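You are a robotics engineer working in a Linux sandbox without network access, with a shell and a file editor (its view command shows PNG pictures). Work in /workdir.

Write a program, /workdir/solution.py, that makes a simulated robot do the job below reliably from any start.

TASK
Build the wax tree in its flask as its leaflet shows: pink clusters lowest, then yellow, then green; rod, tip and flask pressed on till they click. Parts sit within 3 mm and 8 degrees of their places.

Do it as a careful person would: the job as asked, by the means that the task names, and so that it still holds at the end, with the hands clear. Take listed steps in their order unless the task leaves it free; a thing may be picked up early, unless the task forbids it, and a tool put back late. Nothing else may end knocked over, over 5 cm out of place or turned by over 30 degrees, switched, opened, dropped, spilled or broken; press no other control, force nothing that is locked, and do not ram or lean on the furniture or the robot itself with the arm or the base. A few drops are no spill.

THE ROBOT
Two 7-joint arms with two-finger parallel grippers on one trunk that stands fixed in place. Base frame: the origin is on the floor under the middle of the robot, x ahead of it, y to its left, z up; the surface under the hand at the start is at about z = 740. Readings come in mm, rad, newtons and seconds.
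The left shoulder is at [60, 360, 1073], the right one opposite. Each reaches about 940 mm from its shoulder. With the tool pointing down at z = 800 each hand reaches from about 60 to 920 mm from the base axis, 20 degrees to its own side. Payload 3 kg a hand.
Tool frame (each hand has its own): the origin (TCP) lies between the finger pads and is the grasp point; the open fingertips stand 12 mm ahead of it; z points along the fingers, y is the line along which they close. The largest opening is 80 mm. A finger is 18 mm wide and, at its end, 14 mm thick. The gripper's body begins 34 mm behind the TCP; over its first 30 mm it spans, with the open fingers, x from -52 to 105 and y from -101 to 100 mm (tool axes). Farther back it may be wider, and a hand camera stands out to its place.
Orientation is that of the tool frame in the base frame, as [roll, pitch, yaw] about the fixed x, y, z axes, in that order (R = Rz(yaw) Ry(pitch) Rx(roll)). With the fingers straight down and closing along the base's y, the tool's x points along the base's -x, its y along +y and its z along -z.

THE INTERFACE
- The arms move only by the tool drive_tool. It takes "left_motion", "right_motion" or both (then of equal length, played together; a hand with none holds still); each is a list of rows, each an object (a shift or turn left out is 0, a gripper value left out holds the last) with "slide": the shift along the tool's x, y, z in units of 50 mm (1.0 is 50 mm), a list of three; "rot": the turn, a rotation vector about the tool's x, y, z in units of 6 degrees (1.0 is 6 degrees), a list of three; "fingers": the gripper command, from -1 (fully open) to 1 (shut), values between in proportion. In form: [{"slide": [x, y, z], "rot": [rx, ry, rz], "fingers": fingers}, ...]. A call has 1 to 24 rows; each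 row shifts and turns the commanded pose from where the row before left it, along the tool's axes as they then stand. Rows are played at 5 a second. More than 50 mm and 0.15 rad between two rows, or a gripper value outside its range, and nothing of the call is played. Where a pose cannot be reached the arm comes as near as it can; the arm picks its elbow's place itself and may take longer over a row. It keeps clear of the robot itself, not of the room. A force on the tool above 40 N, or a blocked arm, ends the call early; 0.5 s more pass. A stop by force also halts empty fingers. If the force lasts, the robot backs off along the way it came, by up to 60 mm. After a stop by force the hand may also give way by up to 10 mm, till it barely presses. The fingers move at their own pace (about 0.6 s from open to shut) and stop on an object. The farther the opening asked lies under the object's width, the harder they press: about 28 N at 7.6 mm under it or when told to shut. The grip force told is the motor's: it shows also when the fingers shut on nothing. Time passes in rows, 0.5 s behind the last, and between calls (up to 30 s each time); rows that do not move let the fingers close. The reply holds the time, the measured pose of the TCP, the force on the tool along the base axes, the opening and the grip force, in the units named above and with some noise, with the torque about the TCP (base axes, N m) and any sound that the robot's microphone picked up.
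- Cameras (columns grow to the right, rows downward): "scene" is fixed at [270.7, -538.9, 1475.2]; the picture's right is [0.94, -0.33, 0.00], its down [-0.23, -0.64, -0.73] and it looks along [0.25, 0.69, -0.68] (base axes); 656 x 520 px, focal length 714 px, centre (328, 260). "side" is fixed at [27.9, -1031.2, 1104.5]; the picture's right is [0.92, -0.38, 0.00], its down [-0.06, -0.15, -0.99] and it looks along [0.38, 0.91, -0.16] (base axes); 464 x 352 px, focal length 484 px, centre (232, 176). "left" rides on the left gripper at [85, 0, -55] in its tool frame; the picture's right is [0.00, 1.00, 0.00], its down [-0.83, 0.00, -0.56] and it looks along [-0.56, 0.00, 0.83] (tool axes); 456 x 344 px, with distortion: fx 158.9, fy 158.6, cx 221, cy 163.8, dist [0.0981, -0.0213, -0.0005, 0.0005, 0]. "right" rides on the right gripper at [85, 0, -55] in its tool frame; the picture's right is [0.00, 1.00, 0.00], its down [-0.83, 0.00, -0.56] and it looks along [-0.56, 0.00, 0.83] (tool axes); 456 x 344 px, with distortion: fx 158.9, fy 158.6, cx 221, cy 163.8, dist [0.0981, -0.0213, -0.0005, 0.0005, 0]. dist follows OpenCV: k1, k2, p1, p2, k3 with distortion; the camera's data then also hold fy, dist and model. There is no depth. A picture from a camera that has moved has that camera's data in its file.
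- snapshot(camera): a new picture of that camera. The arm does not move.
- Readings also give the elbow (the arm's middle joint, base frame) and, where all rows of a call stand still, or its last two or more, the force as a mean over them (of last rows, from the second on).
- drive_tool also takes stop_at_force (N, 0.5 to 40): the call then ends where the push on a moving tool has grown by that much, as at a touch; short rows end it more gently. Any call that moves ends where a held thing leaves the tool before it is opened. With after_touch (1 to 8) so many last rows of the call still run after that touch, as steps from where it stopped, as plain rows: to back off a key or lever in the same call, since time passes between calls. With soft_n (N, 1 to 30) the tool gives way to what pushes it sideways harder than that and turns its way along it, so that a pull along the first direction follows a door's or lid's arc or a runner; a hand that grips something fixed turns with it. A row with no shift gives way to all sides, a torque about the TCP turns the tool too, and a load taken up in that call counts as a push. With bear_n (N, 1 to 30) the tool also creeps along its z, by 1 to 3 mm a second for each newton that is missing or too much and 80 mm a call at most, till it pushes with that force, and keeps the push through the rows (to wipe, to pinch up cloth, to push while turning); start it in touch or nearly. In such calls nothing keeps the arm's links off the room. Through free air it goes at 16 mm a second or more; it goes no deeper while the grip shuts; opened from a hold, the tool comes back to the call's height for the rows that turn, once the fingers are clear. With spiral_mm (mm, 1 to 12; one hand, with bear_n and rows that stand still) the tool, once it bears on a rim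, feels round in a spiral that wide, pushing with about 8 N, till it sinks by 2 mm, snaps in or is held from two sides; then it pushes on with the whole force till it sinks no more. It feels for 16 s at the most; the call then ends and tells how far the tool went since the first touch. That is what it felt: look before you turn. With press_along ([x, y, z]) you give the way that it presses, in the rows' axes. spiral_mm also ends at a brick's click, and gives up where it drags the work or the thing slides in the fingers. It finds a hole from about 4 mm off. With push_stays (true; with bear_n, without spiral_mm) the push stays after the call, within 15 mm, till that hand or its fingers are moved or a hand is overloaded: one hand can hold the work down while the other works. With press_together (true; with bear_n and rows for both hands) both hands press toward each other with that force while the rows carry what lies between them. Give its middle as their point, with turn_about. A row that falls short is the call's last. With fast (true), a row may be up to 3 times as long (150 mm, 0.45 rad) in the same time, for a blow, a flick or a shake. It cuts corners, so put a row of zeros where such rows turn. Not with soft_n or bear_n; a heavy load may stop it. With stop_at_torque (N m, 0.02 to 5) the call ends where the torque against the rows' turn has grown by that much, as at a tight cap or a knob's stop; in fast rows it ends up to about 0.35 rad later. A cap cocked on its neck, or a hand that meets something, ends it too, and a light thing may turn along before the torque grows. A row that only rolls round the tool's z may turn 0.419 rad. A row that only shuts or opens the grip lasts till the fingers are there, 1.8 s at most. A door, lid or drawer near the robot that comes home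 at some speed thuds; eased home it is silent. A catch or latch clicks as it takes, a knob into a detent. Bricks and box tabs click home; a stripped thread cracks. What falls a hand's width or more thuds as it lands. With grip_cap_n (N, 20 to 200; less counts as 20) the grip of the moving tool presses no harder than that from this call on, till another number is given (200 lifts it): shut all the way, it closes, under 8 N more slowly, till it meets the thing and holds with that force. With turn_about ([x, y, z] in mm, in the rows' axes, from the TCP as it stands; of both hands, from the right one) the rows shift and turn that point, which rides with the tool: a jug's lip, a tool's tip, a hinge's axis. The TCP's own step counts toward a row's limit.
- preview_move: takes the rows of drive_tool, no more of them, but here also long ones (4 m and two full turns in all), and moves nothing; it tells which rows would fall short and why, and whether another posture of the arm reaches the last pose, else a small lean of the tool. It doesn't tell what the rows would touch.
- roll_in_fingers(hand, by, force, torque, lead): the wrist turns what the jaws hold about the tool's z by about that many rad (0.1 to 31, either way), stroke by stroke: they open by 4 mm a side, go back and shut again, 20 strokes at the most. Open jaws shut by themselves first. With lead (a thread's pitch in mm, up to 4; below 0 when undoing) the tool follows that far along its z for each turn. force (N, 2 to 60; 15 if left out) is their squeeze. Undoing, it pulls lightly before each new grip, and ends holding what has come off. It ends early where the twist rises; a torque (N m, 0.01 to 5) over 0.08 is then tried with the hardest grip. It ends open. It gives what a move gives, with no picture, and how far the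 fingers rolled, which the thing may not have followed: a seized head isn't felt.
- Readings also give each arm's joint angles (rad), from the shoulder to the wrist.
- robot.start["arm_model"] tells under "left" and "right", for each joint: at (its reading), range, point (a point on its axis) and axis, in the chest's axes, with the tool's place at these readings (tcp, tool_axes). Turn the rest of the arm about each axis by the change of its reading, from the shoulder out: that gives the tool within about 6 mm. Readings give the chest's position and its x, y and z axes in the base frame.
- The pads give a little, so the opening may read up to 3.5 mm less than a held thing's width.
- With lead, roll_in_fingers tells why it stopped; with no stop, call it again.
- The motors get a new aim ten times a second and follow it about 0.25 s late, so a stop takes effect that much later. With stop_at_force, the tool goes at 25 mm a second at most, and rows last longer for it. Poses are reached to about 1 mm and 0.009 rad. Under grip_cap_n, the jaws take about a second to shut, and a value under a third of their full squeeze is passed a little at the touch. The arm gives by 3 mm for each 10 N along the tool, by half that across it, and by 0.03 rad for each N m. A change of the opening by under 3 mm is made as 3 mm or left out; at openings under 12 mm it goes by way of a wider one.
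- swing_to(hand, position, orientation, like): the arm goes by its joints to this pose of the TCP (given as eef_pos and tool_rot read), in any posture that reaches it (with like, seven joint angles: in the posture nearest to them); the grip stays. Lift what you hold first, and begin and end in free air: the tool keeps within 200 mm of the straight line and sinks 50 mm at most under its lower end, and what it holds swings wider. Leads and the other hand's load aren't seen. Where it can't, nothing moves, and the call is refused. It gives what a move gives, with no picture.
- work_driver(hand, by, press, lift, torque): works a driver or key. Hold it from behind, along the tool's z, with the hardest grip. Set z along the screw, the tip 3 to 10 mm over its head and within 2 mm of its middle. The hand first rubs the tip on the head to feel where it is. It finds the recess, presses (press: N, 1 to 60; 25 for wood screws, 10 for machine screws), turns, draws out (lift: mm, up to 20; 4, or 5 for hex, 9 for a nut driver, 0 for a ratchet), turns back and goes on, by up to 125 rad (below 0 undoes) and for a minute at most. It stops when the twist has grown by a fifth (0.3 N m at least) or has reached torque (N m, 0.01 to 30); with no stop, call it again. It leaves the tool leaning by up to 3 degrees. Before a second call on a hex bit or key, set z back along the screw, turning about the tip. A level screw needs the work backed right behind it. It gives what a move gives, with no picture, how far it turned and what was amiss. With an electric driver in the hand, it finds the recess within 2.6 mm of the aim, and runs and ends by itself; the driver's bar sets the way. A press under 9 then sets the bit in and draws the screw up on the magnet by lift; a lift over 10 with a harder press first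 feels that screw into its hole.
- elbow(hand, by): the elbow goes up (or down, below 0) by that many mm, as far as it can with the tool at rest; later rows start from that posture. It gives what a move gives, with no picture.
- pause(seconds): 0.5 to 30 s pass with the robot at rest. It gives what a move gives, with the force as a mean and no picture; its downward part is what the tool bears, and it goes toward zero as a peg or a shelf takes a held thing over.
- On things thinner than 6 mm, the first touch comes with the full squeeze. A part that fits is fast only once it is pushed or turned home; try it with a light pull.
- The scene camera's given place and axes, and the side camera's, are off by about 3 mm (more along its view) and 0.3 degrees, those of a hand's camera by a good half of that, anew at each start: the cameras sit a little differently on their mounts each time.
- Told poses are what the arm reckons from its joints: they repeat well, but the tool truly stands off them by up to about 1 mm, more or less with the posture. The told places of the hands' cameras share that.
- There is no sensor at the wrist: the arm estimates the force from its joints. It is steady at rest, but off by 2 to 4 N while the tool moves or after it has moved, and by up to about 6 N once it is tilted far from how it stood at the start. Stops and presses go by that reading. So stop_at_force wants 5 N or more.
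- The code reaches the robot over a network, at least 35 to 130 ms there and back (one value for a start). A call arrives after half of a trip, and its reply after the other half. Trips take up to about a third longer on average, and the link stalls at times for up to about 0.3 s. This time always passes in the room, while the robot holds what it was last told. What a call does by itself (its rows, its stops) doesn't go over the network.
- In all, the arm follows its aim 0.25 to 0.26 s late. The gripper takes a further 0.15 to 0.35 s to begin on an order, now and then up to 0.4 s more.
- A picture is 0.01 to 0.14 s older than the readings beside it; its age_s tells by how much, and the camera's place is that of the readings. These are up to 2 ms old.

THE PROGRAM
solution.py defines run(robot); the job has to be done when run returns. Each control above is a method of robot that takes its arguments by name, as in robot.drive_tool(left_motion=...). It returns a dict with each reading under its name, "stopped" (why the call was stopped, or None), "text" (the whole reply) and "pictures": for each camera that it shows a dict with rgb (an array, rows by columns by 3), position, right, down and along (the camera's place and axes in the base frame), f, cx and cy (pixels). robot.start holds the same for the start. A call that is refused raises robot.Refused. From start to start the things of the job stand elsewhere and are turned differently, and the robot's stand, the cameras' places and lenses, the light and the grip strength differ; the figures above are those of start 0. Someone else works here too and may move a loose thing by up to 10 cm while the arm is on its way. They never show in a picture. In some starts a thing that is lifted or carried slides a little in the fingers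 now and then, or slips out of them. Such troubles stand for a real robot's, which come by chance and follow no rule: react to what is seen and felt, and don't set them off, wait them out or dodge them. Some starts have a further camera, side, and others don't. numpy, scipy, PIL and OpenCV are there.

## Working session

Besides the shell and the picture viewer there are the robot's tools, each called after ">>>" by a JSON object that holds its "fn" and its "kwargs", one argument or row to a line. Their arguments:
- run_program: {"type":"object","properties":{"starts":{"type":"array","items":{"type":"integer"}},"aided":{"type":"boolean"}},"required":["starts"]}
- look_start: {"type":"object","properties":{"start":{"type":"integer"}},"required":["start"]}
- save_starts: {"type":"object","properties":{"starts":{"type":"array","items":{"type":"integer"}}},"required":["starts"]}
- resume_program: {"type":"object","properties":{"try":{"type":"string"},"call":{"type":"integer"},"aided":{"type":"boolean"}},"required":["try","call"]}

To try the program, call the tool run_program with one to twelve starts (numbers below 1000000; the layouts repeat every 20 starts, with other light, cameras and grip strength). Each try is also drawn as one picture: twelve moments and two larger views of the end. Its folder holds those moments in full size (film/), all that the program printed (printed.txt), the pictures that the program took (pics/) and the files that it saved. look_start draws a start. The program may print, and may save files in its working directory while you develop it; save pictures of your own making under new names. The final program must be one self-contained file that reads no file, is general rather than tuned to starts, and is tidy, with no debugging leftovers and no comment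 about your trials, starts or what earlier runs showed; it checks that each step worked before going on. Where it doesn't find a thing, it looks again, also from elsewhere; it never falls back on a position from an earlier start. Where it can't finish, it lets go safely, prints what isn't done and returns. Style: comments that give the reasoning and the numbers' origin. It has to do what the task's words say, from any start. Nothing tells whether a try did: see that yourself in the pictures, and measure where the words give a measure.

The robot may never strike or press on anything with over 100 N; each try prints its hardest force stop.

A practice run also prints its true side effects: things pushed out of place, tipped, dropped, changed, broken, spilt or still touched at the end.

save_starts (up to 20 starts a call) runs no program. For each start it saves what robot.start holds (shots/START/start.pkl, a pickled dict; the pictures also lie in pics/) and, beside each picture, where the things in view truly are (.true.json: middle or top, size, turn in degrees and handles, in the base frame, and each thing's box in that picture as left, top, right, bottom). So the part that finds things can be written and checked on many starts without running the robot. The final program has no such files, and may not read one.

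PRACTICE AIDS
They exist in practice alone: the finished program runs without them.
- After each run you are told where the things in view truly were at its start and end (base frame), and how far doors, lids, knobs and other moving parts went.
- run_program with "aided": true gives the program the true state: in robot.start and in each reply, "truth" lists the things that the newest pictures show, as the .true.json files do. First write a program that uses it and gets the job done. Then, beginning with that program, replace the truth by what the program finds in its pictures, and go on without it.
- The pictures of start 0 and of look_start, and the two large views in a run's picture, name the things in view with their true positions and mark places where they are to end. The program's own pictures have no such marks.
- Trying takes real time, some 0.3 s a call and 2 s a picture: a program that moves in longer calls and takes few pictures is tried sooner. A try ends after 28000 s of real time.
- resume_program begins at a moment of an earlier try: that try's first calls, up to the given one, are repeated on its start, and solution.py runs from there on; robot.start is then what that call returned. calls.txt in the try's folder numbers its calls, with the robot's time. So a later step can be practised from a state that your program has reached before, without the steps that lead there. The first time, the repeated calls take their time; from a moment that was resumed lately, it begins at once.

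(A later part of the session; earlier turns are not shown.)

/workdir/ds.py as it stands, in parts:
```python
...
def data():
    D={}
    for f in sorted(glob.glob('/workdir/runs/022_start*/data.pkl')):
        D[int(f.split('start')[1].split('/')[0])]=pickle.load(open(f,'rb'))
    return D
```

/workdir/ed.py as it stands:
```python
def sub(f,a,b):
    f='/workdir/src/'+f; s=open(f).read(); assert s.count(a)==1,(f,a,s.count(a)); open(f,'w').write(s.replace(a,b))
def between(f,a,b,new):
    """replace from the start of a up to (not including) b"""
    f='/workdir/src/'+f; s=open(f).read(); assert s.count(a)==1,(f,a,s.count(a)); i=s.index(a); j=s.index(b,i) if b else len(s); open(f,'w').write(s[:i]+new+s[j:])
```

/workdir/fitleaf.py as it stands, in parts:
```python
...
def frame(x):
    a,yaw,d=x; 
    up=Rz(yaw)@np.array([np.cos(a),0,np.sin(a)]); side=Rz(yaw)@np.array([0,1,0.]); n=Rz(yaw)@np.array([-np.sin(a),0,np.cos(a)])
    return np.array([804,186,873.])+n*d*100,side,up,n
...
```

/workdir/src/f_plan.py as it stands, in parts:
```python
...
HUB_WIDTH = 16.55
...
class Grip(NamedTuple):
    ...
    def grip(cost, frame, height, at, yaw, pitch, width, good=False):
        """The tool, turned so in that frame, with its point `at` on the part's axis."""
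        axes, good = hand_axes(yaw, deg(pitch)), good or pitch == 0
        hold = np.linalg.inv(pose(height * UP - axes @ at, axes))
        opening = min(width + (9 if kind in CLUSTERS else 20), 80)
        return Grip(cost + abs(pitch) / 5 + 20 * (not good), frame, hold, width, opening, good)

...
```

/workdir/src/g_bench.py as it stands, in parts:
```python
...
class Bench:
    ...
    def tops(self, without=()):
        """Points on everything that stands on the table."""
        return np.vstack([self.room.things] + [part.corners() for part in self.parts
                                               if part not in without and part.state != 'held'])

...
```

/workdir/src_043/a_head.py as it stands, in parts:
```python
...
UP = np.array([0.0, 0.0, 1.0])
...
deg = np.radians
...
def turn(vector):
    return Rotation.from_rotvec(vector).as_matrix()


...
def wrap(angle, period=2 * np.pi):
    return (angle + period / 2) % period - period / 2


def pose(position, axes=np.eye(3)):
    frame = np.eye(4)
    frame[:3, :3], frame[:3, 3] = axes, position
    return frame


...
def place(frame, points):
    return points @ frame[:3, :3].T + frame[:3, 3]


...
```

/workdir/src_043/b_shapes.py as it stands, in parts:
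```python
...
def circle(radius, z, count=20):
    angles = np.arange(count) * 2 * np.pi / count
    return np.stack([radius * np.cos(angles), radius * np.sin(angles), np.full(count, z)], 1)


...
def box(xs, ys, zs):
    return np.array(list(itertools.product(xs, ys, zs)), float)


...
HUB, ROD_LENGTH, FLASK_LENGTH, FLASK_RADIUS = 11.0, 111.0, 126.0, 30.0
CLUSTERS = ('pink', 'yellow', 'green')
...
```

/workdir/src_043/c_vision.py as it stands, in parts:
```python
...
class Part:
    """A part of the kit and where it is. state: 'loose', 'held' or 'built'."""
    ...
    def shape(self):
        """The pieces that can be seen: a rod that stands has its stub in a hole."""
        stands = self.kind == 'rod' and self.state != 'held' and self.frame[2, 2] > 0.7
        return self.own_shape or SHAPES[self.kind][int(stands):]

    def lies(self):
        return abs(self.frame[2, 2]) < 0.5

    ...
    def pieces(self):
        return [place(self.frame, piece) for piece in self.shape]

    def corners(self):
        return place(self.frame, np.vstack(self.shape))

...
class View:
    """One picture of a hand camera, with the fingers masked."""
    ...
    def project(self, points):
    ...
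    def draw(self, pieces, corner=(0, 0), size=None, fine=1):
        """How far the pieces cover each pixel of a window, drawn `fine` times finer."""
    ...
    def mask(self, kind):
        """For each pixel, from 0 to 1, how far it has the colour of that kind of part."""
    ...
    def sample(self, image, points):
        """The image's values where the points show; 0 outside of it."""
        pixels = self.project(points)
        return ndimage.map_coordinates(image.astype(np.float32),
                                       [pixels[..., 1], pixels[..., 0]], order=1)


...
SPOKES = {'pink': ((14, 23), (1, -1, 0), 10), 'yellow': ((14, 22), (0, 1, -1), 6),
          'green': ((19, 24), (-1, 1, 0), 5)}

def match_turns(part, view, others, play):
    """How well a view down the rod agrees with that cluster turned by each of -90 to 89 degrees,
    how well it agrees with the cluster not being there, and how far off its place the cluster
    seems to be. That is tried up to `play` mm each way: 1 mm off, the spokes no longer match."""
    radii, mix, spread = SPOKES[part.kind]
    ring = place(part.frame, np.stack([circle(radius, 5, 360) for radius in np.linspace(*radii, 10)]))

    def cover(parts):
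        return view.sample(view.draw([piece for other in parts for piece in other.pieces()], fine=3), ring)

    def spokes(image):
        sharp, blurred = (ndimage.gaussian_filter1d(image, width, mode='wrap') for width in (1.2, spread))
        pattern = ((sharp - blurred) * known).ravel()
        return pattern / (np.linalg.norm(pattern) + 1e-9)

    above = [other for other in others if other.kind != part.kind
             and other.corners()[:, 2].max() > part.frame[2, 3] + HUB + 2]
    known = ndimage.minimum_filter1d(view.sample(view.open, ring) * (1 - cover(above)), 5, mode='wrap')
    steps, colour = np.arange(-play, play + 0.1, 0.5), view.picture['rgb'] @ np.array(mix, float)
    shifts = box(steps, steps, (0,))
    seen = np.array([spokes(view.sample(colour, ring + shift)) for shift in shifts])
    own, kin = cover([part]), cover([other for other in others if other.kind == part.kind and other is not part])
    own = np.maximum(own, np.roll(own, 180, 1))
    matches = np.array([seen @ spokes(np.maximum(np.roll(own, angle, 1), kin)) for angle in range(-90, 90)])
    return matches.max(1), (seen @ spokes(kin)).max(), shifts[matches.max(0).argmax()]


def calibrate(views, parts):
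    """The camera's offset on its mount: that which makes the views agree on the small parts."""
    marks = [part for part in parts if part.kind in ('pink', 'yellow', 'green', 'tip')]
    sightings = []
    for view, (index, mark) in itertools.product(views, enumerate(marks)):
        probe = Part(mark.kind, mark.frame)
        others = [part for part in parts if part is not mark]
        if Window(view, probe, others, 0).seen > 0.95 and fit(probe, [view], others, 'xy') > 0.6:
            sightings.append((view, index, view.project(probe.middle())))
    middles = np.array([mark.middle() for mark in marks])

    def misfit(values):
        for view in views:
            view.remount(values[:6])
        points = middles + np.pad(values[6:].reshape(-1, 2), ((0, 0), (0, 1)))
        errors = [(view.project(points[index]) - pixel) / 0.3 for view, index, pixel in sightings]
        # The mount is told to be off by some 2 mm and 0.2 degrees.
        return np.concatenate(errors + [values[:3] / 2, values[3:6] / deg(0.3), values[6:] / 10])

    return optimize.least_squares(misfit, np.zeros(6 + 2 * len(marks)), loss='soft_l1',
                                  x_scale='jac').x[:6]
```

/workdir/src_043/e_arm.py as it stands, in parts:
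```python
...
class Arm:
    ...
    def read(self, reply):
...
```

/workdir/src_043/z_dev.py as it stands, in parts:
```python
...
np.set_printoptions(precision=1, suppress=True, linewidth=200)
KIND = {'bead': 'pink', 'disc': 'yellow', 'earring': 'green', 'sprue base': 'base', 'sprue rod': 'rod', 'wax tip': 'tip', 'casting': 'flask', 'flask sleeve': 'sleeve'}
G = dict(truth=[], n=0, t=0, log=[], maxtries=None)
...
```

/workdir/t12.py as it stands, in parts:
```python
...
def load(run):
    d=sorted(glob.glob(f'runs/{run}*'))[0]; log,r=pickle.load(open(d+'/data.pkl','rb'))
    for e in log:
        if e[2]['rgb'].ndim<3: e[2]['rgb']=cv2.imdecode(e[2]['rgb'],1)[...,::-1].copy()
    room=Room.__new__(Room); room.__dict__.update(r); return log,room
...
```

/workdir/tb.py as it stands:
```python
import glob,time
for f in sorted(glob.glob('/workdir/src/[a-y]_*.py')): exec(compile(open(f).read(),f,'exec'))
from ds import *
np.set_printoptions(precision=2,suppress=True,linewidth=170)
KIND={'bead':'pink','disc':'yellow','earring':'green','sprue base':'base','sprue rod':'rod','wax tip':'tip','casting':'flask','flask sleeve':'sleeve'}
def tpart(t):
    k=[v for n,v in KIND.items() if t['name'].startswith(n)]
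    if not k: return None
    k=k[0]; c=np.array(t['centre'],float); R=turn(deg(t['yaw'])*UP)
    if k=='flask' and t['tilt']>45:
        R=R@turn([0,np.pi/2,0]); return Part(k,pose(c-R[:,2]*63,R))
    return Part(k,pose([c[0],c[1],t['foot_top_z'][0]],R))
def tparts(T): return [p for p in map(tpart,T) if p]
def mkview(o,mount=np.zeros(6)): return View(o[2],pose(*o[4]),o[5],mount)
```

```bash
cd /workdir && python3 - <<'E'
from ed import *
between('f_plan.py',"            for off, pitch in itertools.product(turns, (0, 8","    elif kind == 'flask' and part.lies():","""            for off, pitch in itertools.product(turns, (0, 8, -8, 15, -15, 22, -22, 30, -30)):
                # The fingertips stay 1.5 to 2 off the table; leaning pads take hold near their low corner.
                yield grip(abs(off) / 10, part.frame, 2.6 if pitch else 2, (-pitch / 4, 0, 12),
                           yaw + deg(90 + off), pitch, length)
            if kind != 'green':     # the green hooks would wedge on an upright pad
                yield grip(6, part.frame, 2, (0, 0, 12), yaw, 0, HUB_WIDTH)
            # Only the pads' corners go down between the fans. That leaves 3 mm to the green hooks,
            # which would crack in the jaws, so there it is the last resort.
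            for off, pitch in itertools.product((0,) if kind == 'green' else (0, 12, -12), (26, 32, 38)):
                yield grip(25 if kind == 'green' else 5 + abs(off) / 3, part.frame, 7.3, (-5.5, 0, 12),
                           yaw + deg(off), pitch, HUB_WIDTH)
""")
E
cat > t22.py <<'E'
# dataset of tree views: tops.pkl = list of (run, n, [entries: oblique, oblique, top], room, true yaws)
exec(open('t12.py').read().split("if __name__")[0])
import re
out=[]
for d in sorted(glob.glob('runs/04[4-9]_*')+glob.glob('runs/05*_*')):
    try: log,r=pickle.load(open(d+'/data.pkl','rb'))
    except Exception: continue
    ns=[int(re.match(r'\[(\d+)',l).group(1)) for l in open(d+'/log.txt') if 'TURNS' in l]
    for i,e in enumerate(log):
        if e[0] in ns and e[7]:
            foot=[f for k,f,s in e[6] if k=='rod'][0][:2,3]
            T={round((t['centre'][2]-765.5)/11):t for x in log[i-2:i+1] for t in x[7] if 'cluster' in t['name'] and np.linalg.norm(t['centre'][:2]-foot)<6}
            n=sum(k in CLUSTERS and s=='built' for k,f,s in e[6])
            if all(j in T for j in range(n)): out.append((d[5:],e[0],[x[:7] for x in log[i-2:i+1]],r,[T[j]['yaw'] for j in range(n)]))
print(len(out)); pickle.dump(out,open('/tmp/tops.pkl','wb'))
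E
python3 t22.py; cat > t23.py <<'E'
exec(open('t12.py').read().split("if __name__")[0])
S=pickle.load(open('/tmp/tops.pkl','rb'))
ims=[]
for run,n in (('045_start213',511),('045_start213',554),('045_start214',343),('045_start213',396)):
    s=[s for s in S if s[0]==run and s[1]==n][0]; row=[]
    for e in s[2]:
        im=cv2.imdecode(e[2]['rgb'],1); v=View({**e[2],'rgb':im[...,::-1]},*e[3:6])
        f=max((f for k,f,st in e[6] if st=='built' and k in CLUSTERS),key=lambda f:f[2,3]); c=v.project(f[:3,3]).astype(int)
        row.append(cv2.resize(cv2.getRectSubPix(im,(120,120),(float(c[0]),float(c[1]))),None,fx=3,fy=3,interpolation=cv2.INTER_CUBIC))
    ims.append(np.vstack(row))
cv2.imwrite('v/b.png',np.hstack(ims))
E
python3 t23.py
```

```text
241
```

View /workdir/v/b.png

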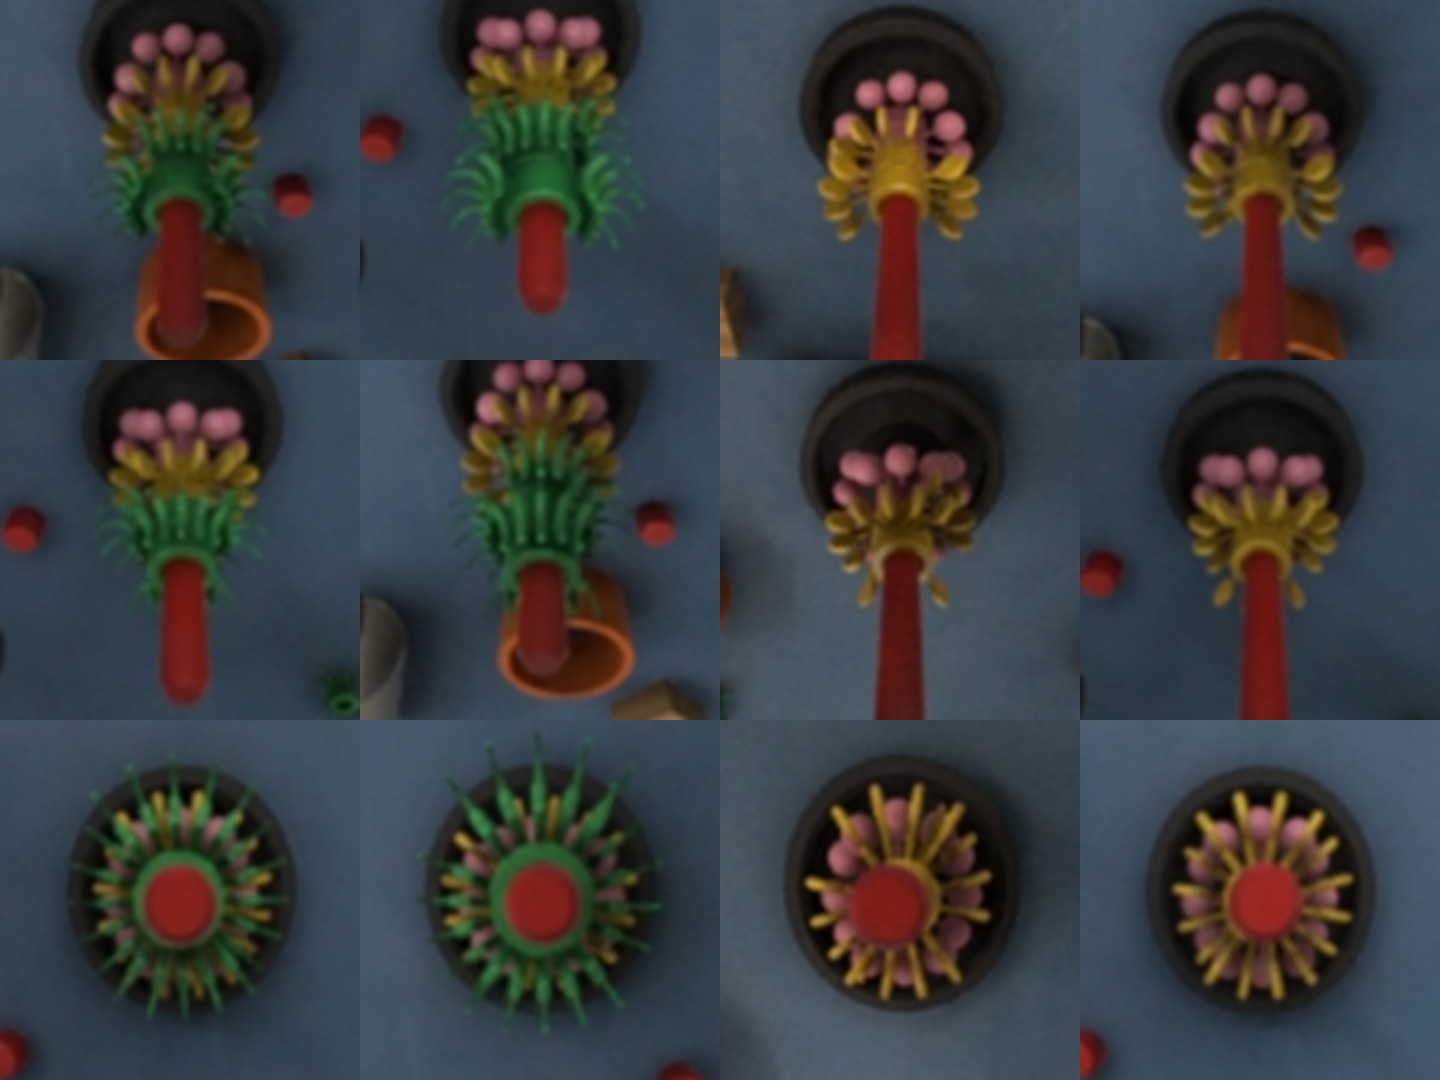

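```bash
cd /workdir && cat > t24.py <<'E'
exec(open('t12.py').read().split("if __name__")[0])
from multiprocessing import Pool
S=pickle.load(open('/tmp/tops.pkl','rb'))
def prep(s):
    e=s[2][2]; v=View({**e[2],'rgb':cv2.imdecode(e[2]['rgb'],1)[...,::-1].copy()},*e[3:6]); built=[]
    for k,f,st in e[6]:
        if st=='built': p=Part(k,f.copy()); p.state=st; built.append(p)
    stack=sorted((p for p in built if p.kind in CLUSTERS),key=lambda p:p.frame[2,3])
    return v,built,stack
def one(s):
    v,built,stack=prep(s); out=[]
    for p,y in zip(stack,s[4]): p.frame=pose(p.frame[:3,3],turn(deg(y)*UP))
    for depth,p in enumerate(stack[::-1]):
        m,w,sh=match_turns(p,v,built,0 if depth else 2.5); v.position=v.position-sh
        a=np.arange(-90,90); out.append((len(stack)-1-depth,depth+10*(len(built)==11),m[abs(a)<=3].max(),m[abs(a)<=3].max()-m[abs(a)>8].max(),a[m.argmax()],s[0],s[1]))
    return out
if __name__=='__main__':
    R=sum(Pool(2).map(one,S),[])
    for key in sorted({r[:2] for r in R}):
        x=np.array([r[2:5] for r in R if r[:2]==key]); print(key,len(x),'match %.2f'%x[:,0].mean(),'margin mean %.3f min %.3f'%(x[:,1].mean(),x[:,1].min()),'wrong',(abs(x[:,2])>4).sum())
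E
python3 t24.py
```

```text
(0, 0) 21 match 0.70 margin mean 0.364 min 0.315 wrong 0
(0, 1) 26 match 0.54 margin mean 0.155 min 0.096 wrong 0
(0, 2) 29 match 0.46 margin mean 0.087 min 0.049 wrong 0
(0, 3) 29 match 0.44 margin mean 0.055 min -0.045 wrong 6
(0, 4) 25 match 0.33 margin mean -0.047 min -0.190 wrong 21
(0, 5) 28 match 0.37 margin mean -0.045 min -0.282 wrong 21
(0, 6) 29 match 0.38 margin mean -0.067 min -0.752 wrong 20
(0, 7) 23 match 0.58 margin mean 0.084 min -0.197 wrong 8
(0, 17) 31 match 0.60 margin mean -0.013 min -0.937 wrong 17
(1, 0) 26 match 0.62 margin mean 0.281 min 0.194 wrong 0
(1, 1) 29 match 0.60 margin mean 0.267 min 0.137 wrong 0
(1, 2) 29 match 0.54 margin mean 0.203 min 0.096 wrong 0
(1, 3) 25 match 0.38 margin mean 0.041 min -0.046 wrong 6
(1, 4) 28 match 0.41 margin mean 0.063 min -0.023 wrong 5
(1, 5) 29 match 0.45 margin mean 0.030 min -0.317 wrong 8
(1, 6) 23 match 0.52 margin mean -0.022 min -0.228 wrong 12
(1, 16) 31 match 0.47 margin mean -0.118 min -0.643 wrong 24
(2, 0) 29 match 0.90 margin mean 0.189 min 0.163 wrong 0
(2, 1) 29 match 0.88 margin mean 0.047 min 0.006 wrong 0
(2, 2) 25 match 0.78 margin mean 0.022 min -0.004 wrong 2
(2, 3) 28 match 0.58 margin mean 0.076 min -0.086 wrong 2
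(2, 4) 29 match 0.53 margin mean -0.093 min -0.239 wrong 27
(2, 5) 23 match 0.61 margin mean -0.004 min -0.181 wrong 11
(2, 15) 31 match 0.62 margin mean -0.006 min -0.238 wrong 12
(3, 0) 29 match 0.88 margin mean 0.088 min 0.049 wrong 0
(3, 1) 25 match 0.79 margin mean 0.076 min 0.014 wrong 0
(3, 2) 28 match 0.59 margin mean 0.094 min 0.002 wrong 0
(3, 3) 29 match 0.55 margin mean 0.084 min -0.070 wrong 1
(3, 4) 23 match 0.45 margin mean -0.071 min -0.286 wrong 17
(3, 14) 31 match 0.48 margin mean -0.036 min -0.178 wrong 19
(4, 0) 25 match 0.62 margin mean 0.094 min 0.054 wrong 0
(4, 1) 28 match 0.71 margin mean 0.002 min -0.030 wrong 11
(4, 2) 29 match 0.80 margin mean -0.001 min -0.029 wrong 14
(4, 3) 23 match 0.83 margin mean -0.003 min -0.014 wrong 20
(4, 13) 31 match 0.80 margin mean -0.006 min -0.104 wrong 22
(5, 0) 28 match 0.70 margin mean 0.041 min 0.006 wrong 0
(5, 1) 29 match 0.77 margin mean 0.001 min -0.026 wrong 12
(5, 2) 23 match 0.83 margin mean -0.002 min -0.036 wrong 13
(5, 12) 31 match 0.80 margin mean -0.008 min -0.195 wrong 13
(6, 0) 29 match 0.70 margin mean 0.048 min 0.012 wrong 0
(6, 1) 23 match 0.78 margin mean -0.003 min -0.037 wrong 12
(6, 11) 31 match 0.75 margin mean -0.006 min -0.114 wrong 12
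(7, 0) 23 match 0.69 margin mean 0.063 min 0.032 wrong 0
(7, 10) 31 match 0.68 margin mean 0.049 min -0.197 wrong 1
```

```bash
cd /workdir && cat > t25.py <<'E'
exec(open('t12.py').read().split("if __name__")[0])
import re
for d in sorted(sum((glob.glob(f'runs/{a}*') for a in sys.argv[1:]),[])):
    log,r=pickle.load(open(d+'/data.pkl','rb'))
    ev=[(int(re.match(r'\[(\d+)',l).group(1)),' '.join(l.split()[2:5])) for l in open(d+'/log.txt') if 'TWIST' in l or ('RELEASE' in l and 'built' in l)]
    last={}; ln=0; out=[]
    for e in log:
        b=[t for t in e[7] if t['name']=='sprue base']
        if not b: continue
        T={round((t['centre'][2]-765.5)/11):t['yaw'] for t in e[7] if 'cluster' in t['name'] and np.linalg.norm(np.subtract(t['centre'],b[0]['centre'])[:2])<6 and t['centre'][2]<848}
        ch={k:round(wrap(T[k]-last[k],180)) for k in sorted(T) if k in last and abs(wrap(T[k]-last[k],180))>3}
        es=[x for n,x in ev if ln<=n<e[0]]
        if ch and not any('TWIST' in x for x in es): out.append(f'top{max(T)} {[x.split()[1] for x in es]} {ch}')
        last.update(T); ln=e[0]
    print(d[5:],out, [x[6:-2] for n,x in ev if 'TWIST' in x])
E
python3 t25.py 044 045
```

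```text
044_start20 [] ['2 -4']
044_start27 [] ['1 -9', '5 -4', '7 8']
044_start29 [] ['4 -17', '7 -4']
044_start41 [] ['3 6']
044_start43 [] ['2 3', '3 11']
044_start72 [] ['4 6']
044_start76 [] ['3 -9', '4 4', '7 -8']
044_start77 [] ['7 3']
045_start202 [] ['2 -9']
045_start204 [] []
045_start205 [] ['1 3', '1 -4', '2 17', '3 7', '4 -7']
045_start206 [] ['2 -4', '1 -4', '2 6', '3 -5', '4 -8', '5 -3']
045_start208 [] ['5 -16', '5 19']
045_start210 [] ['5 5']
045_start211 [] ['3 -12', '7 -19', '7 18', '6 -6', '7 10']
045_start213 ["top6 ['green'] {5: 15}", "top7 ['flask'] {7: 4}"] ['1 3', '2 7', '5 -12']
045_start214 ["top3 ['yellow'] {2: 25}"] ['3 -15']
045_start215 [] []
045_start218 [] ['1 4', '2 10', '3 -12', '6 7', '7 3']
045_start219 [] ['5 15']
```

```bash
cd /workdir && cat > t26.py <<'E'
exec(open('t24.py').read().split("def one")[0])
def one(s):
    v,built,stack=prep(s)
    for p,y in zip(stack,s[4]): p.frame=pose(p.frame[:3,3],turn(deg(y)*UP))
    p=stack[-1]
    m,w,sh=match_turns(p,v,built,2.5); v.position=v.position-sh
    ring=place(p.frame,np.stack([circle(r,5,360) for r in np.arange(12,28,.25)]))
    im=np.dstack([v.sample(v.picture['rgb'][...,c],ring) for c in (2,1,0)])
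    im=np.clip(im*110/np.median(im[...,1])*.7,0,255).astype(np.uint8); im[::8,:3]=255
    cv2.putText(im,f'{s[0][9:]} {len(stack)-1}{"t"*(len(built)==11)}',(5,62),0,.3,(255,255,255)); return im
sel=[s for s in S if s[0][9:] in('213','211','208') and len(s[4])>=5]
ims=[one(s) for s in sel][:20]
while len(ims)%2: ims.append(ims[0]*0)
cv2.imwrite('v/b.png',cv2.resize(np.hstack([np.vstack(ims[:len(ims)//2]),np.vstack(ims[len(ims)//2:])]),None,fx=2,fy=2))
E
python3 t26.py
```

```text
(no output)
```

View /workdir/v/b.png

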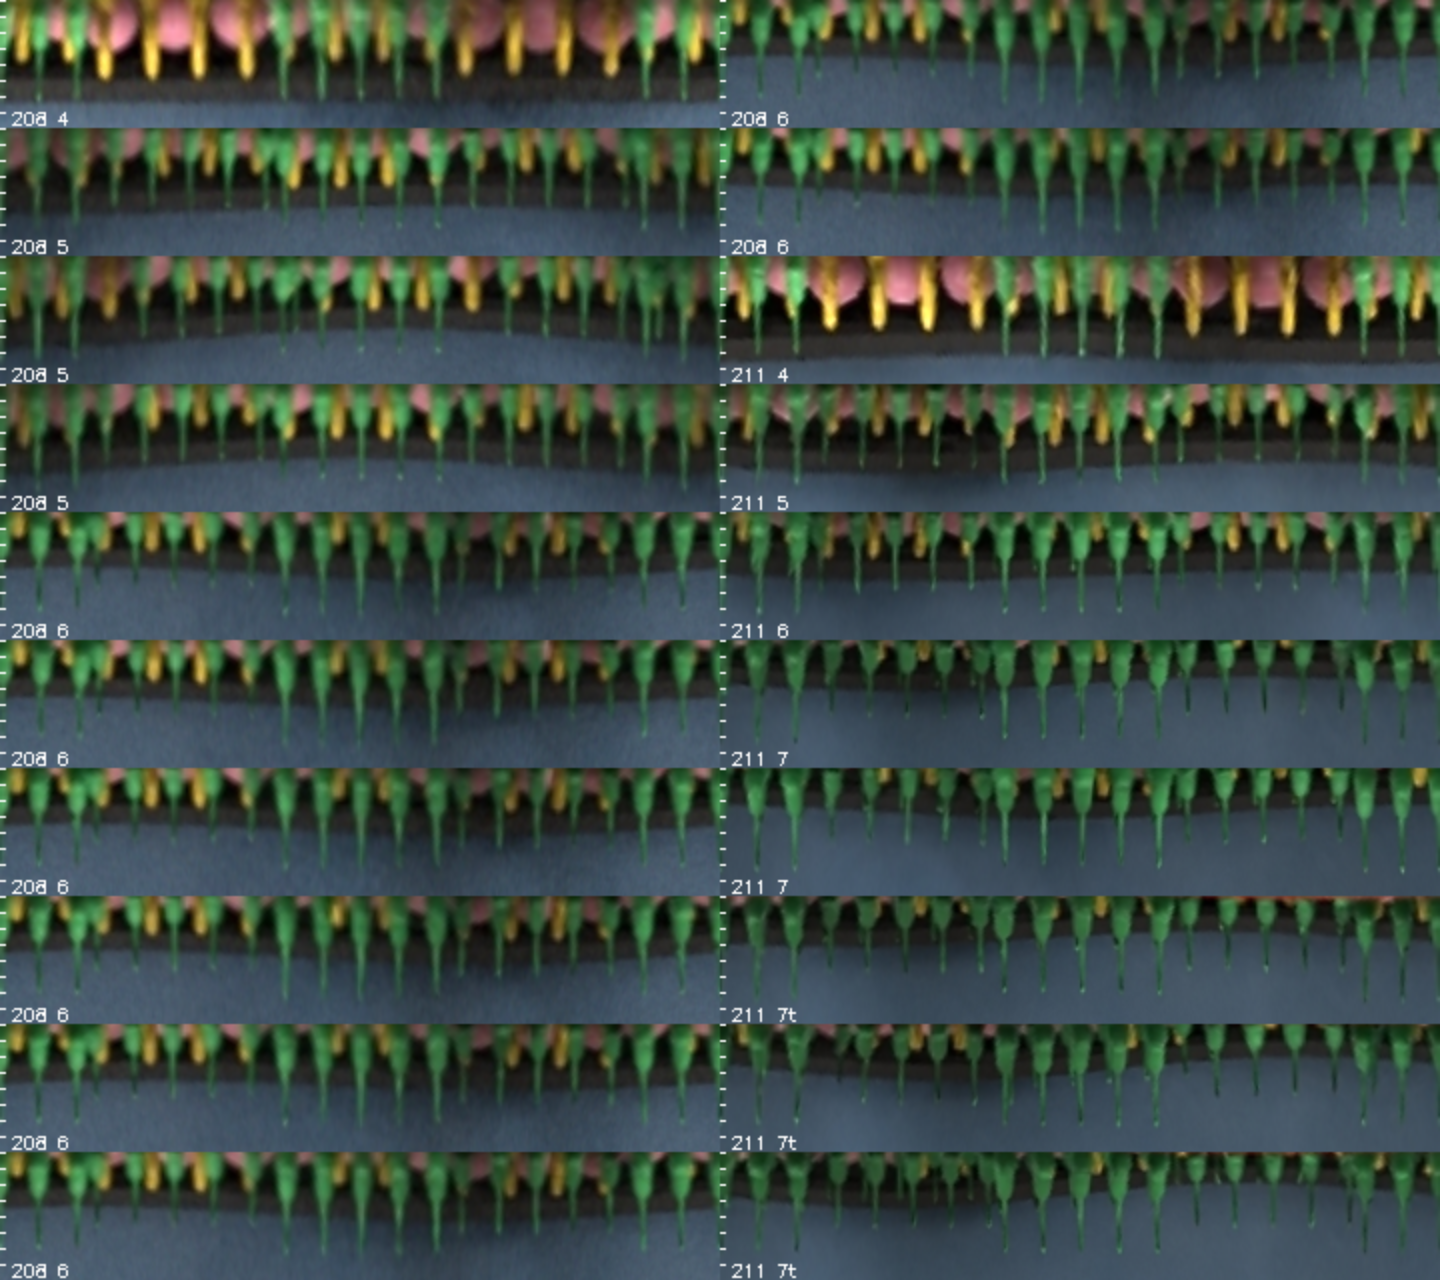

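```bash
cd /workdir && cat > t27.py <<'E'
exec(open('t24.py').read().split("def one")[0])
RR=np.arange(10,28,.25)
def one(s):
    v,built,stack=prep(s)
    for p,y in zip(stack,s[4]): p.frame=pose(p.frame[:3,3],turn(deg(y)*UP))
    m,w,sh=match_turns(stack[-1],v,built,2.5); v.position=v.position-sh; out=[]
    for depth,p in enumerate(stack[::-1][:2]):
        ring=place(p.frame,np.stack([circle(r,5,360) for r in RR]))
        ims=np.array([v.sample(x,ring) for x in (*v.picture['rgb'].transpose(2,0,1),*v.tint.transpose(2,0,1),v.mask(p.kind))])
        out.append((len(stack)-1-depth,depth,wrap(s[4][-1]-s[4][-2]-90,180),ims,s[0],s[1],len(built)==11))
    return out
if __name__=='__main__':
    pickle.dump(sum(Pool(2).map(one,[s for s in S if len(s[4])>2]),[]),open('/tmp/polar.pkl','wb'))
E
python3 t27.py; cat > t28.py <<'E'
import pickle,numpy as np
from scipy import ndimage
np.set_printoptions(precision=2,suppress=True,linewidth=170)
P=pickle.load(open('/tmp/polar.pkl','rb')); RR=np.arange(10,28,.25)
F={'G-R':lambda a:a[1]-a[0],'G-max':lambda a:np.maximum(a[1]-np.maximum(a[0],a[2]),0),'mask':lambda a:a[5],'-u':lambda a:np.clip(-a[3],0,.4)}
for name,f in F.items():
  for r0,r1 in ((14,17.5),(15,17.5),(15,24)):
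    row=''
    for lev in (4,5,6):
        X=[];bad=[]
        for l,d,rel,a,run,n,tip in P:
            if l!=lev or d!=1: continue
            p=f(a)[(RR>=r0)&(RR<=r1)].mean(0); p=ndimage.gaussian_filter1d(p[:180]+p[180:],2,mode='wrap')
            s=p[[-36,-18,0,18,36]]; q=s[[0,4]]/s[1:4].mean()
            (bad if run.endswith('213') and n==554 else X).append(q.min())
            if run.endswith('213') and n==554: bad=[round(x/s[1:4].mean(),2) for x in p[[-55,55]].tolist()]
        row+=' | L%d min %.2f p10 %.2f med %.2f %s'%(lev,min(X),np.percentile(X,10),np.median(X),np.array(bad))
    print(name,r0,r1,row)
E
python3 t28.py
```

```text
G-R 14 17.5  | L4 min 0.34 p10 0.54 med 0.62 [] | L5 min 0.39 p10 0.53 med 0.62 [-0.65  1.72] | L6 min 0.57 p10 0.65 med 0.80 []
G-R 15 17.5  | L4 min 0.37 p10 0.54 med 0.62 [] | L5 min 0.42 p10 0.53 med 0.62 [-0.58  1.69] | L6 min 0.59 p10 0.73 med 0.81 []
G-R 15 24  | L4 min 0.32 p10 0.43 med 0.58 [] | L5 min 0.44 p10 0.56 med 0.63 [-0.35  2.07] | L6 min 0.71 p10 0.76 med 0.82 []
G-max 14 17.5  | L4 min 0.42 p10 0.61 med 0.66 [] | L5 min 0.51 p10 0.59 med 0.66 [0.01 1.55] | L6 min 0.64 p10 0.75 med 0.81 []
G-max 15 17.5  | L4 min 0.43 p10 0.61 med 0.66 [] | L5 min 0.49 p10 0.60 med 0.67 [0.01 1.52] | L6 min 0.61 p10 0.75 med 0.82 []
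G-max 15 24  | L4 min 0.46 p10 0.53 med 0.62 [] | L5 min 0.51 p10 0.57 med 0.64 [0.01 2.01] | L6 min 0.64 p10 0.72 med 0.78 []
mask 14 17.5  | L4 min 0.22 p10 0.37 med 0.60 [] | L5 min 0.48 p10 0.52 med 0.64 [0.01 1.55] | L6 min 0.62 p10 0.80 med 0.89 []
mask 15 17.5  | L4 min 0.22 p10 0.35 med 0.56 [] | L5 min 0.45 p10 0.48 med 0.60 [0.01 1.52] | L6 min 0.68 p10 0.79 med 0.91 []
mask 15 24  | L4 min 0.14 p10 0.24 med 0.42 [] | L5 min 0.41 p10 0.43 med 0.48 [0.01 2.11] | L6 min 0.67 p10 0.72 med 0.81 []
-u 14 17.5  | L4 min 0.26 p10 0.41 med 0.55 [] | L5 min 0.44 p10 0.49 med 0.59 [0.01 2.17] | L6 min 0.60 p10 0.78 med 0.86 []
-u 15 17.5  | L4 min 0.24 p10 0.37 med 0.53 [] | L5 min 0.41 p10 0.46 med 0.56 [0.01 2.12] | L6 min 0.65 p10 0.77 med 0.88 []
-u 15 24  | L4 min 0.22 p10 0.26 med 0.41 [] | L5 min 0.41 p10 0.42 med 0.49 [0.01 2.55] | L6 min 0.68 p10 0.72 med 0.80 []
```

```bash
cd /workdir && cat > t29.py <<'E'
exec(open('t24.py').read().split("def one")[0])
src=open('src/c_vision.py').read(); src=src[src.index('def match_turns'):src.index('def calibrate')]
exec(src.replace("view.picture['rgb'] @ np.array(mix, float)","np.maximum((view.picture['rgb'] @ np.array(mix, float).T).min(2),LOW)"))
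PITCH={'pink':31,'yellow':23.4,'green':18.2}
def one(s):
    v,built,stack=prep(s); p=stack[-1]; res=[]
    if p.kind!=K: return []
    for k in (0,1,-1):
        for q,y in zip(stack,s[4]): q.frame=pose(q.frame[:3,3],turn(deg(y+k*PITCH[K]*(q is stack[-2]))*UP))
        m,w,sh=match_turns(p,v,built,2.5); a=np.arange(-90,90)
        res.append(m[abs(a)<=3].max()-m[abs(a)>8].max())
        if k==0: b=[m.max(),m.max()-w,a[m.argmax()]]
    return [(len(stack)-1+10*(len(built)==11),res[0],min(res[1:]),*b,s[0],s[1])]
for K,LOW,cfg in [('green',-999,((19,24),[(-1,1,0)],5)),('green',0,((19,24),[(-1,1,0),(0,1,-1)],5)),('green',0,((15,24),[(-1,1,0),(0,1,-1)],5)),('green',-999,((15.5,24),[(-1,2,-1)],5)),('green',0,((15,24),[(-1,1,0),(0,1,-1)],30)),
    ('yellow',-999,((14,22),[(0,1,-1)],6)),('yellow',0,((18,23),[(0,1,-1),(1,0,-1)],6)),('yellow',0,((18,23),[(0,1,-1),(1,0,-1)],30))]:
    SPOKES[K]=cfg; print(K,LOW,cfg)
    with Pool(2) as pool: R=sum(pool.map(one,S),[])
    for key in sorted({r[0] for r in R}):
        x=np.array([r[1:6] for r in R if r[0]==key]); print('  ',key,'margin %.3f min %.3f | kinwrong %.3f min %.3f | match min %.2f gain min %.2f err max %d'%(x[:,0].mean(),x[:,0].min(),x[:,1].mean(),x[:,1].min(),x[:,2].min(),x[:,3].min(),abs(x[:,4]).max()),[r[6:] for r in R if r[0]==key and abs(r[5])>4][:2])
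E
time python3 t29.py
```

```text
green -999 ((19, 24), [(-1, 1, 0)], 5)
   4 margin 0.094 min 0.054 | kinwrong 0.094 min 0.054 | match min 0.53 gain min 0.53 err max 1 []
   5 margin 0.041 min 0.006 | kinwrong 0.032 min 0.002 | match min 0.67 gain min 0.26 err max 1 []
   6 margin 0.048 min 0.012 | kinwrong 0.038 min 0.005 | match min 0.66 gain min 0.29 err max 1 []
   7 margin 0.063 min 0.032 | kinwrong 0.060 min 0.041 | match min 0.66 gain min 0.37 err max 1 []
   17 margin 0.049 min -0.197 | kinwrong 0.044 min -0.157 | match min 0.64 gain min 0.32 err max 6 [('044_start27', 600)]
green 0 ((19, 24), [(-1, 1, 0), (0, 1, -1)], 5)
   4 margin 0.085 min 0.070 | kinwrong 0.085 min 0.070 | match min 0.67 gain min 0.67 err max 1 []
   5 margin 0.042 min 0.006 | kinwrong 0.033 min 0.001 | match min 0.68 gain min 0.26 err max 0 []
   6 margin 0.049 min 0.011 | kinwrong 0.039 min 0.011 | match min 0.58 gain min 0.24 err max 1 []
   7 margin 0.068 min 0.040 | kinwrong 0.062 min 0.041 | match min 0.60 gain min 0.35 err max 1 []
   17 margin 0.050 min -0.184 | kinwrong 0.046 min -0.160 | match min 0.59 gain min 0.31 err max 6 [('044_start27', 600)]
green 0 ((15, 24), [(-1, 1, 0), (0, 1, -1)], 5)
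   4 margin 0.104 min 0.077 | kinwrong 0.104 min 0.077 | match min 0.71 gain min 0.71 err max 1 []
   5 margin 0.038 min 0.004 | kinwrong 0.034 min -0.005 | match min 0.71 gain min 0.25 err max 0 []
   6 margin 0.040 min 0.003 | kinwrong 0.037 min 0.004 | match min 0.72 gain min 0.16 err max 1 []
   7 margin 0.051 min 0.023 | kinwrong 0.046 min 0.012 | match min 0.67 gain min 0.18 err max 1 []
   17 margin 0.045 min -0.179 | kinwrong 0.041 min -0.170 | match min 0.70 gain min 0.17 err max 6 [('044_start27', 600)]
green -999 ((15.5, 24), [(-1, 2, -1)], 5)
   4 margin 0.044 min 0.010 | kinwrong 0.044 min 0.010 | match min 0.60 gain min 0.60 err max 1 []
   5 margin 0.051 min 0.010 | kinwrong 0.033 min 0.003 | match min 0.73 gain min 0.28 err max 1 []
   6 margin 0.041 min 0.009 | kinwrong 0.035 min 0.008 | match min 0.73 gain min 0.20 err max 1 []
   7 margin 0.055 min 0.027 | kinwrong 0.052 min 0.010 | match min 0.70 gain min 0.19 err max 1 []
   17 margin 0.050 min -0.162 | kinwrong 0.046 min -0.147 | match min 0.69 gain min 0.19 err max 6 [('044_start27', 600)]
green 0 ((15, 24), [(-1, 1, 0), (0, 1, -1)], 30)
   4 margin 0.214 min 0.165 | kinwrong 0.214 min 0.165 | match min 0.77 gain min 0.77 err max 1 []
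   5 margin 0.128 min 0.090 | kinwrong 0.089 min 0.044 | match min 0.72 gain min 0.34 err max 0 []
   6 margin 0.129 min 0.073 | kinwrong 0.101 min 0.044 | match min 0.76 gain min 0.24 err max 1 []
   7 margin 0.139 min 0.101 | kinwrong 0.108 min 0.057 | match min 0.75 gain min 0.25 err max 1 []
   17 margin 0.127 min -0.110 | kinwrong 0.097 min -0.106 | match min 0.77 gain min 0.24 err max 6 [('044_start27', 600)]
yellow -999 ((14, 22), [(0, 1, -1)], 6)
   2 margin 0.189 min 0.163 | kinwrong 0.189 min 0.163 | match min 0.86 gain min 0.86 err max 1 []
   3 margin 0.088 min 0.049 | kinwrong 0.077 min 0.042 | match min 0.85 gain min 0.30 err max 1 []
yellow 0 ((18, 23), [(0, 1, -1), (1, 0, -1)], 6)
   2 margin 0.188 min 0.152 | kinwrong 0.188 min 0.152 | match min 0.86 gain min 0.86 err max 1 []
   3 margin 0.102 min 0.052 | kinwrong 0.098 min 0.054 | match min 0.85 gain min 0.34 err max 1 []
yellow 0 ((18, 23), [(0, 1, -1), (1, 0, -1)], 30)
   2 margin 0.292 min 0.191 | kinwrong 0.292 min 0.191 | match min 0.88 gain min 0.88 err max 1 []
   3 margin 0.162 min 0.112 | kinwrong 0.122 min 0.071 | match min 0.86 gain min 0.40 err max 1 []
real	2m7.861s
user	4m9.326s
sys	0m1.079s
```

```bash
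cd /workdir && python3 - <<'E'
from ed import *
between('c_vision.py',"# For each cluster seen from above","def calibrate",'''# For each cluster seen from above: the ring in which its patterns show as spokes, and differences
# of red, green and blue that are all above 0 for its colour alone.
SPOKES = {'pink': ((14, 23), [(1, -1, 0), (0, -0.7, 1)]), 'yellow': ((18, 23), [(0, 1, -1), (1, 0, -1)]),
          'green': ((15, 24), [(-1, 1, 0), (0, 1, -1)])}


def match_turns(part, view, others, play):
    """How well a view down the rod agrees with that cluster turned by each of -90 to 89 degrees,
    how well it agrees with the cluster not being there, and how far off its place the cluster
    seems to be. That is tried up to `play` mm each way: 1 mm off, the spokes no longer match."""
    radii, mixes = SPOKES[part.kind]
    ring = place(part.frame, np.stack([circle(radius, 5, 360) for radius in np.linspace(*radii, 10)]))

    def cover(other):
        return view.sample(view.draw(other.pieces(), fine=3), ring)

    def spokes(image):
        image = ndimage.gaussian_filter1d(image, 1.2, mode='wrap')
        pattern = ((image - np.average(image, 1, known + 1e-6)[:, None]) * known).ravel()
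        return pattern / (np.linalg.norm(pattern) + 1e-9)

    known, kin = view.sample(view.open, ring), np.zeros(ring.shape[:2])
    for other in others:
        levels = (other.corners()[:, 2].max() - part.corners()[:, 2].max()) / HUB
        if other.kind == part.kind and other is not part:
            kin = np.maximum(kin, cover(other) * SHADE ** levels)      # each shades the next by about half
        elif levels > 0.5:
            known *= ndimage.minimum_filter1d(1 - cover(other), 5, mode='wrap')
    colour = np.maximum((view.picture['rgb'] @ np.transpose(mixes)).min(2), 0)
    steps = np.arange(-play, play + 0.1, 0.5)
    shifts = box(steps, steps, (0,))
    seen = np.array([spokes(view.sample(colour, ring + shift)) for shift in shifts])
    own = np.maximum(cover(part), np.roll(cover(part), 180, 1))
    matches = np.array([seen @ spokes(np.maximum(np.roll(own, angle, 1), kin)) for angle in range(-90, 90)])
    return matches.max(1), (seen @ spokes(kin)).max(), shifts[matches.max(0).argmax()]


''')
E
cat > t29.py <<'E'
exec(open('t24.py').read().split("def one")[0])
def one(s):
    v,built,stack=prep(s); out=[]
    for p,y in zip(stack,s[4]): p.frame=pose(p.frame[:3,3],turn(deg(y)*UP))
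    for depth,p in enumerate(stack[::-1][:DEPTH]):
        m,w,sh=match_turns(p,v,built,0 if depth else 2.5); v.position=v.position-sh
        a=np.arange(-90,90); out.append((len(stack)-1-depth,depth+10*(len(built)==11),m[abs(a)<=3].max(),m[abs(a)<=3].max()-m[abs(a)>8].max(),a[m.argmax()],m.max()-w,a[82+m[82:98].argmax()],s[0],s[1]))
    return out
for SHADE in map(float,sys.argv[2:]):
    DEPTH=int(sys.argv[1]); print(SHADE)
    with Pool(2) as pool: R=sum(pool.map(one,[s for s in S if s[:2]!=('044_start27',600)]),[])
    for key in sorted({r[:2] for r in R}):
        x=np.array([r[2:7] for r in R if r[:2]==key]); print(key,len(x),'match min %.2f gain %.2f'%(x[:,0].min(),x[:,3].min()),'margin mean %.3f min %.3f'%(x[:,1].mean(),x[:,1].min()),'wrong',(abs(x[:,2])>4).sum(),'near',abs(x[:,4]).max(),[round(float(r[3]),3) for r in R if r[:2]==key and r[1]%10==1 and r[7:] in (('045_start213',554),('045_start214',343),('045_start214',309))])
E
time python3 t29.py 2 2 2.6
```

```text
2.0
(0, 0) 21 match min 0.86 gain 0.86 margin mean 0.183 min 0.151 wrong 0 near 1.0 []
(0, 1) 26 match min 0.30 gain 0.11 margin mean 0.054 min 0.017 wrong 0 near 1.0 []
(1, 0) 26 match min 0.47 gain 0.38 margin mean 0.227 min 0.170 wrong 0 near 1.0 []
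(1, 1) 29 match min 0.50 gain 0.65 margin mean 0.292 min 0.072 wrong 0 near 1.0 []
(2, 0) 29 match min 0.89 gain 0.89 margin mean 0.279 min 0.173 wrong 0 near 1.0 []
(2, 1) 29 match min 0.80 gain 0.17 margin mean 0.055 min 0.041 wrong 0 near 1.0 [0.06, 0.051]
(3, 0) 29 match min 0.79 gain 0.38 margin mean 0.187 min 0.112 wrong 0 near 1.0 []
(3, 1) 25 match min 0.67 gain 0.50 margin mean 0.157 min 0.072 wrong 0 near 1.0 []
(4, 0) 25 match min 0.79 gain 0.79 margin mean 0.188 min 0.138 wrong 0 near 1.0 []
(4, 1) 28 match min 0.69 gain 0.12 margin mean 0.028 min 0.015 wrong 0 near 1.0 []
(5, 0) 28 match min 0.68 gain 0.38 margin mean 0.146 min 0.113 wrong 0 near 0.0 []
(5, 1) 29 match min 0.73 gain 0.08 margin mean 0.020 min 0.003 wrong 0 near 1.0 [0.026]
(6, 0) 29 match min 0.74 gain 0.47 margin mean 0.173 min 0.128 wrong 0 near 1.0 []
(6, 1) 23 match min 0.75 gain 0.09 margin mean 0.024 min 0.013 wrong 0 near 1.0 []
(6, 11) 30 match min 0.59 gain 0.10 margin mean 0.026 min 0.005 wrong 0 near 1.0 []
(7, 0) 23 match min 0.79 gain 0.46 margin mean 0.173 min 0.148 wrong 0 near 1.0 []
(7, 10) 30 match min 0.76 gain 0.41 margin mean 0.165 min 0.124 wrong 0 near 2.0 []
2.6
(0, 0) 21 match min 0.86 gain 0.86 margin mean 0.183 min 0.151 wrong 0 near 1.0 []
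(0, 1) 26 match min 0.25 gain 0.07 margin mean 0.028 min 0.002 wrong 0 near 1.0 []
(1, 0) 26 match min 0.42 gain 0.33 margin mean 0.182 min 0.117 wrong 0 near 1.0 []
(1, 1) 29 match min 0.47 gain 0.62 margin mean 0.257 min 0.037 wrong 0 near 1.0 []
(2, 0) 29 match min 0.89 gain 0.89 margin mean 0.279 min 0.173 wrong 0 near 1.0 []
(2, 1) 29 match min 0.75 gain 0.14 margin mean 0.044 min 0.035 wrong 0 near 1.0 [0.047, 0.037]
(3, 0) 29 match min 0.76 gain 0.34 margin mean 0.181 min 0.104 wrong 0 near 1.0 []
(3, 1) 25 match min 0.66 gain 0.49 margin mean 0.155 min 0.067 wrong 0 near 1.0 []
(4, 0) 25 match min 0.79 gain 0.79 margin mean 0.188 min 0.138 wrong 0 near 1.0 []
(4, 1) 28 match min 0.66 gain 0.10 margin mean 0.022 min 0.012 wrong 0 near 1.0 []
(5, 0) 28 match min 0.66 gain 0.36 margin mean 0.141 min 0.108 wrong 0 near 1.0 []
(5, 1) 29 match min 0.71 gain 0.07 margin mean 0.016 min 0.002 wrong 0 near 1.0 [0.022]
(6, 0) 29 match min 0.73 gain 0.49 margin mean 0.173 min 0.131 wrong 0 near 1.0 []
(6, 1) 23 match min 0.73 gain 0.07 margin mean 0.020 min 0.010 wrong 0 near 1.0 []
(6, 11) 30 match min 0.56 gain 0.08 margin mean 0.021 min 0.002 wrong 0 near 1.0 []
(7, 0) 23 match min 0.78 gain 0.48 margin mean 0.174 min 0.149 wrong 0 near 1.0 []
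(7, 10) 30 match min 0.75 gain 0.43 margin mean 0.165 min 0.124 wrong 0 near 2.0 []
real	0m30.052s
user	0m57.710s
sys	0m0.407s
```

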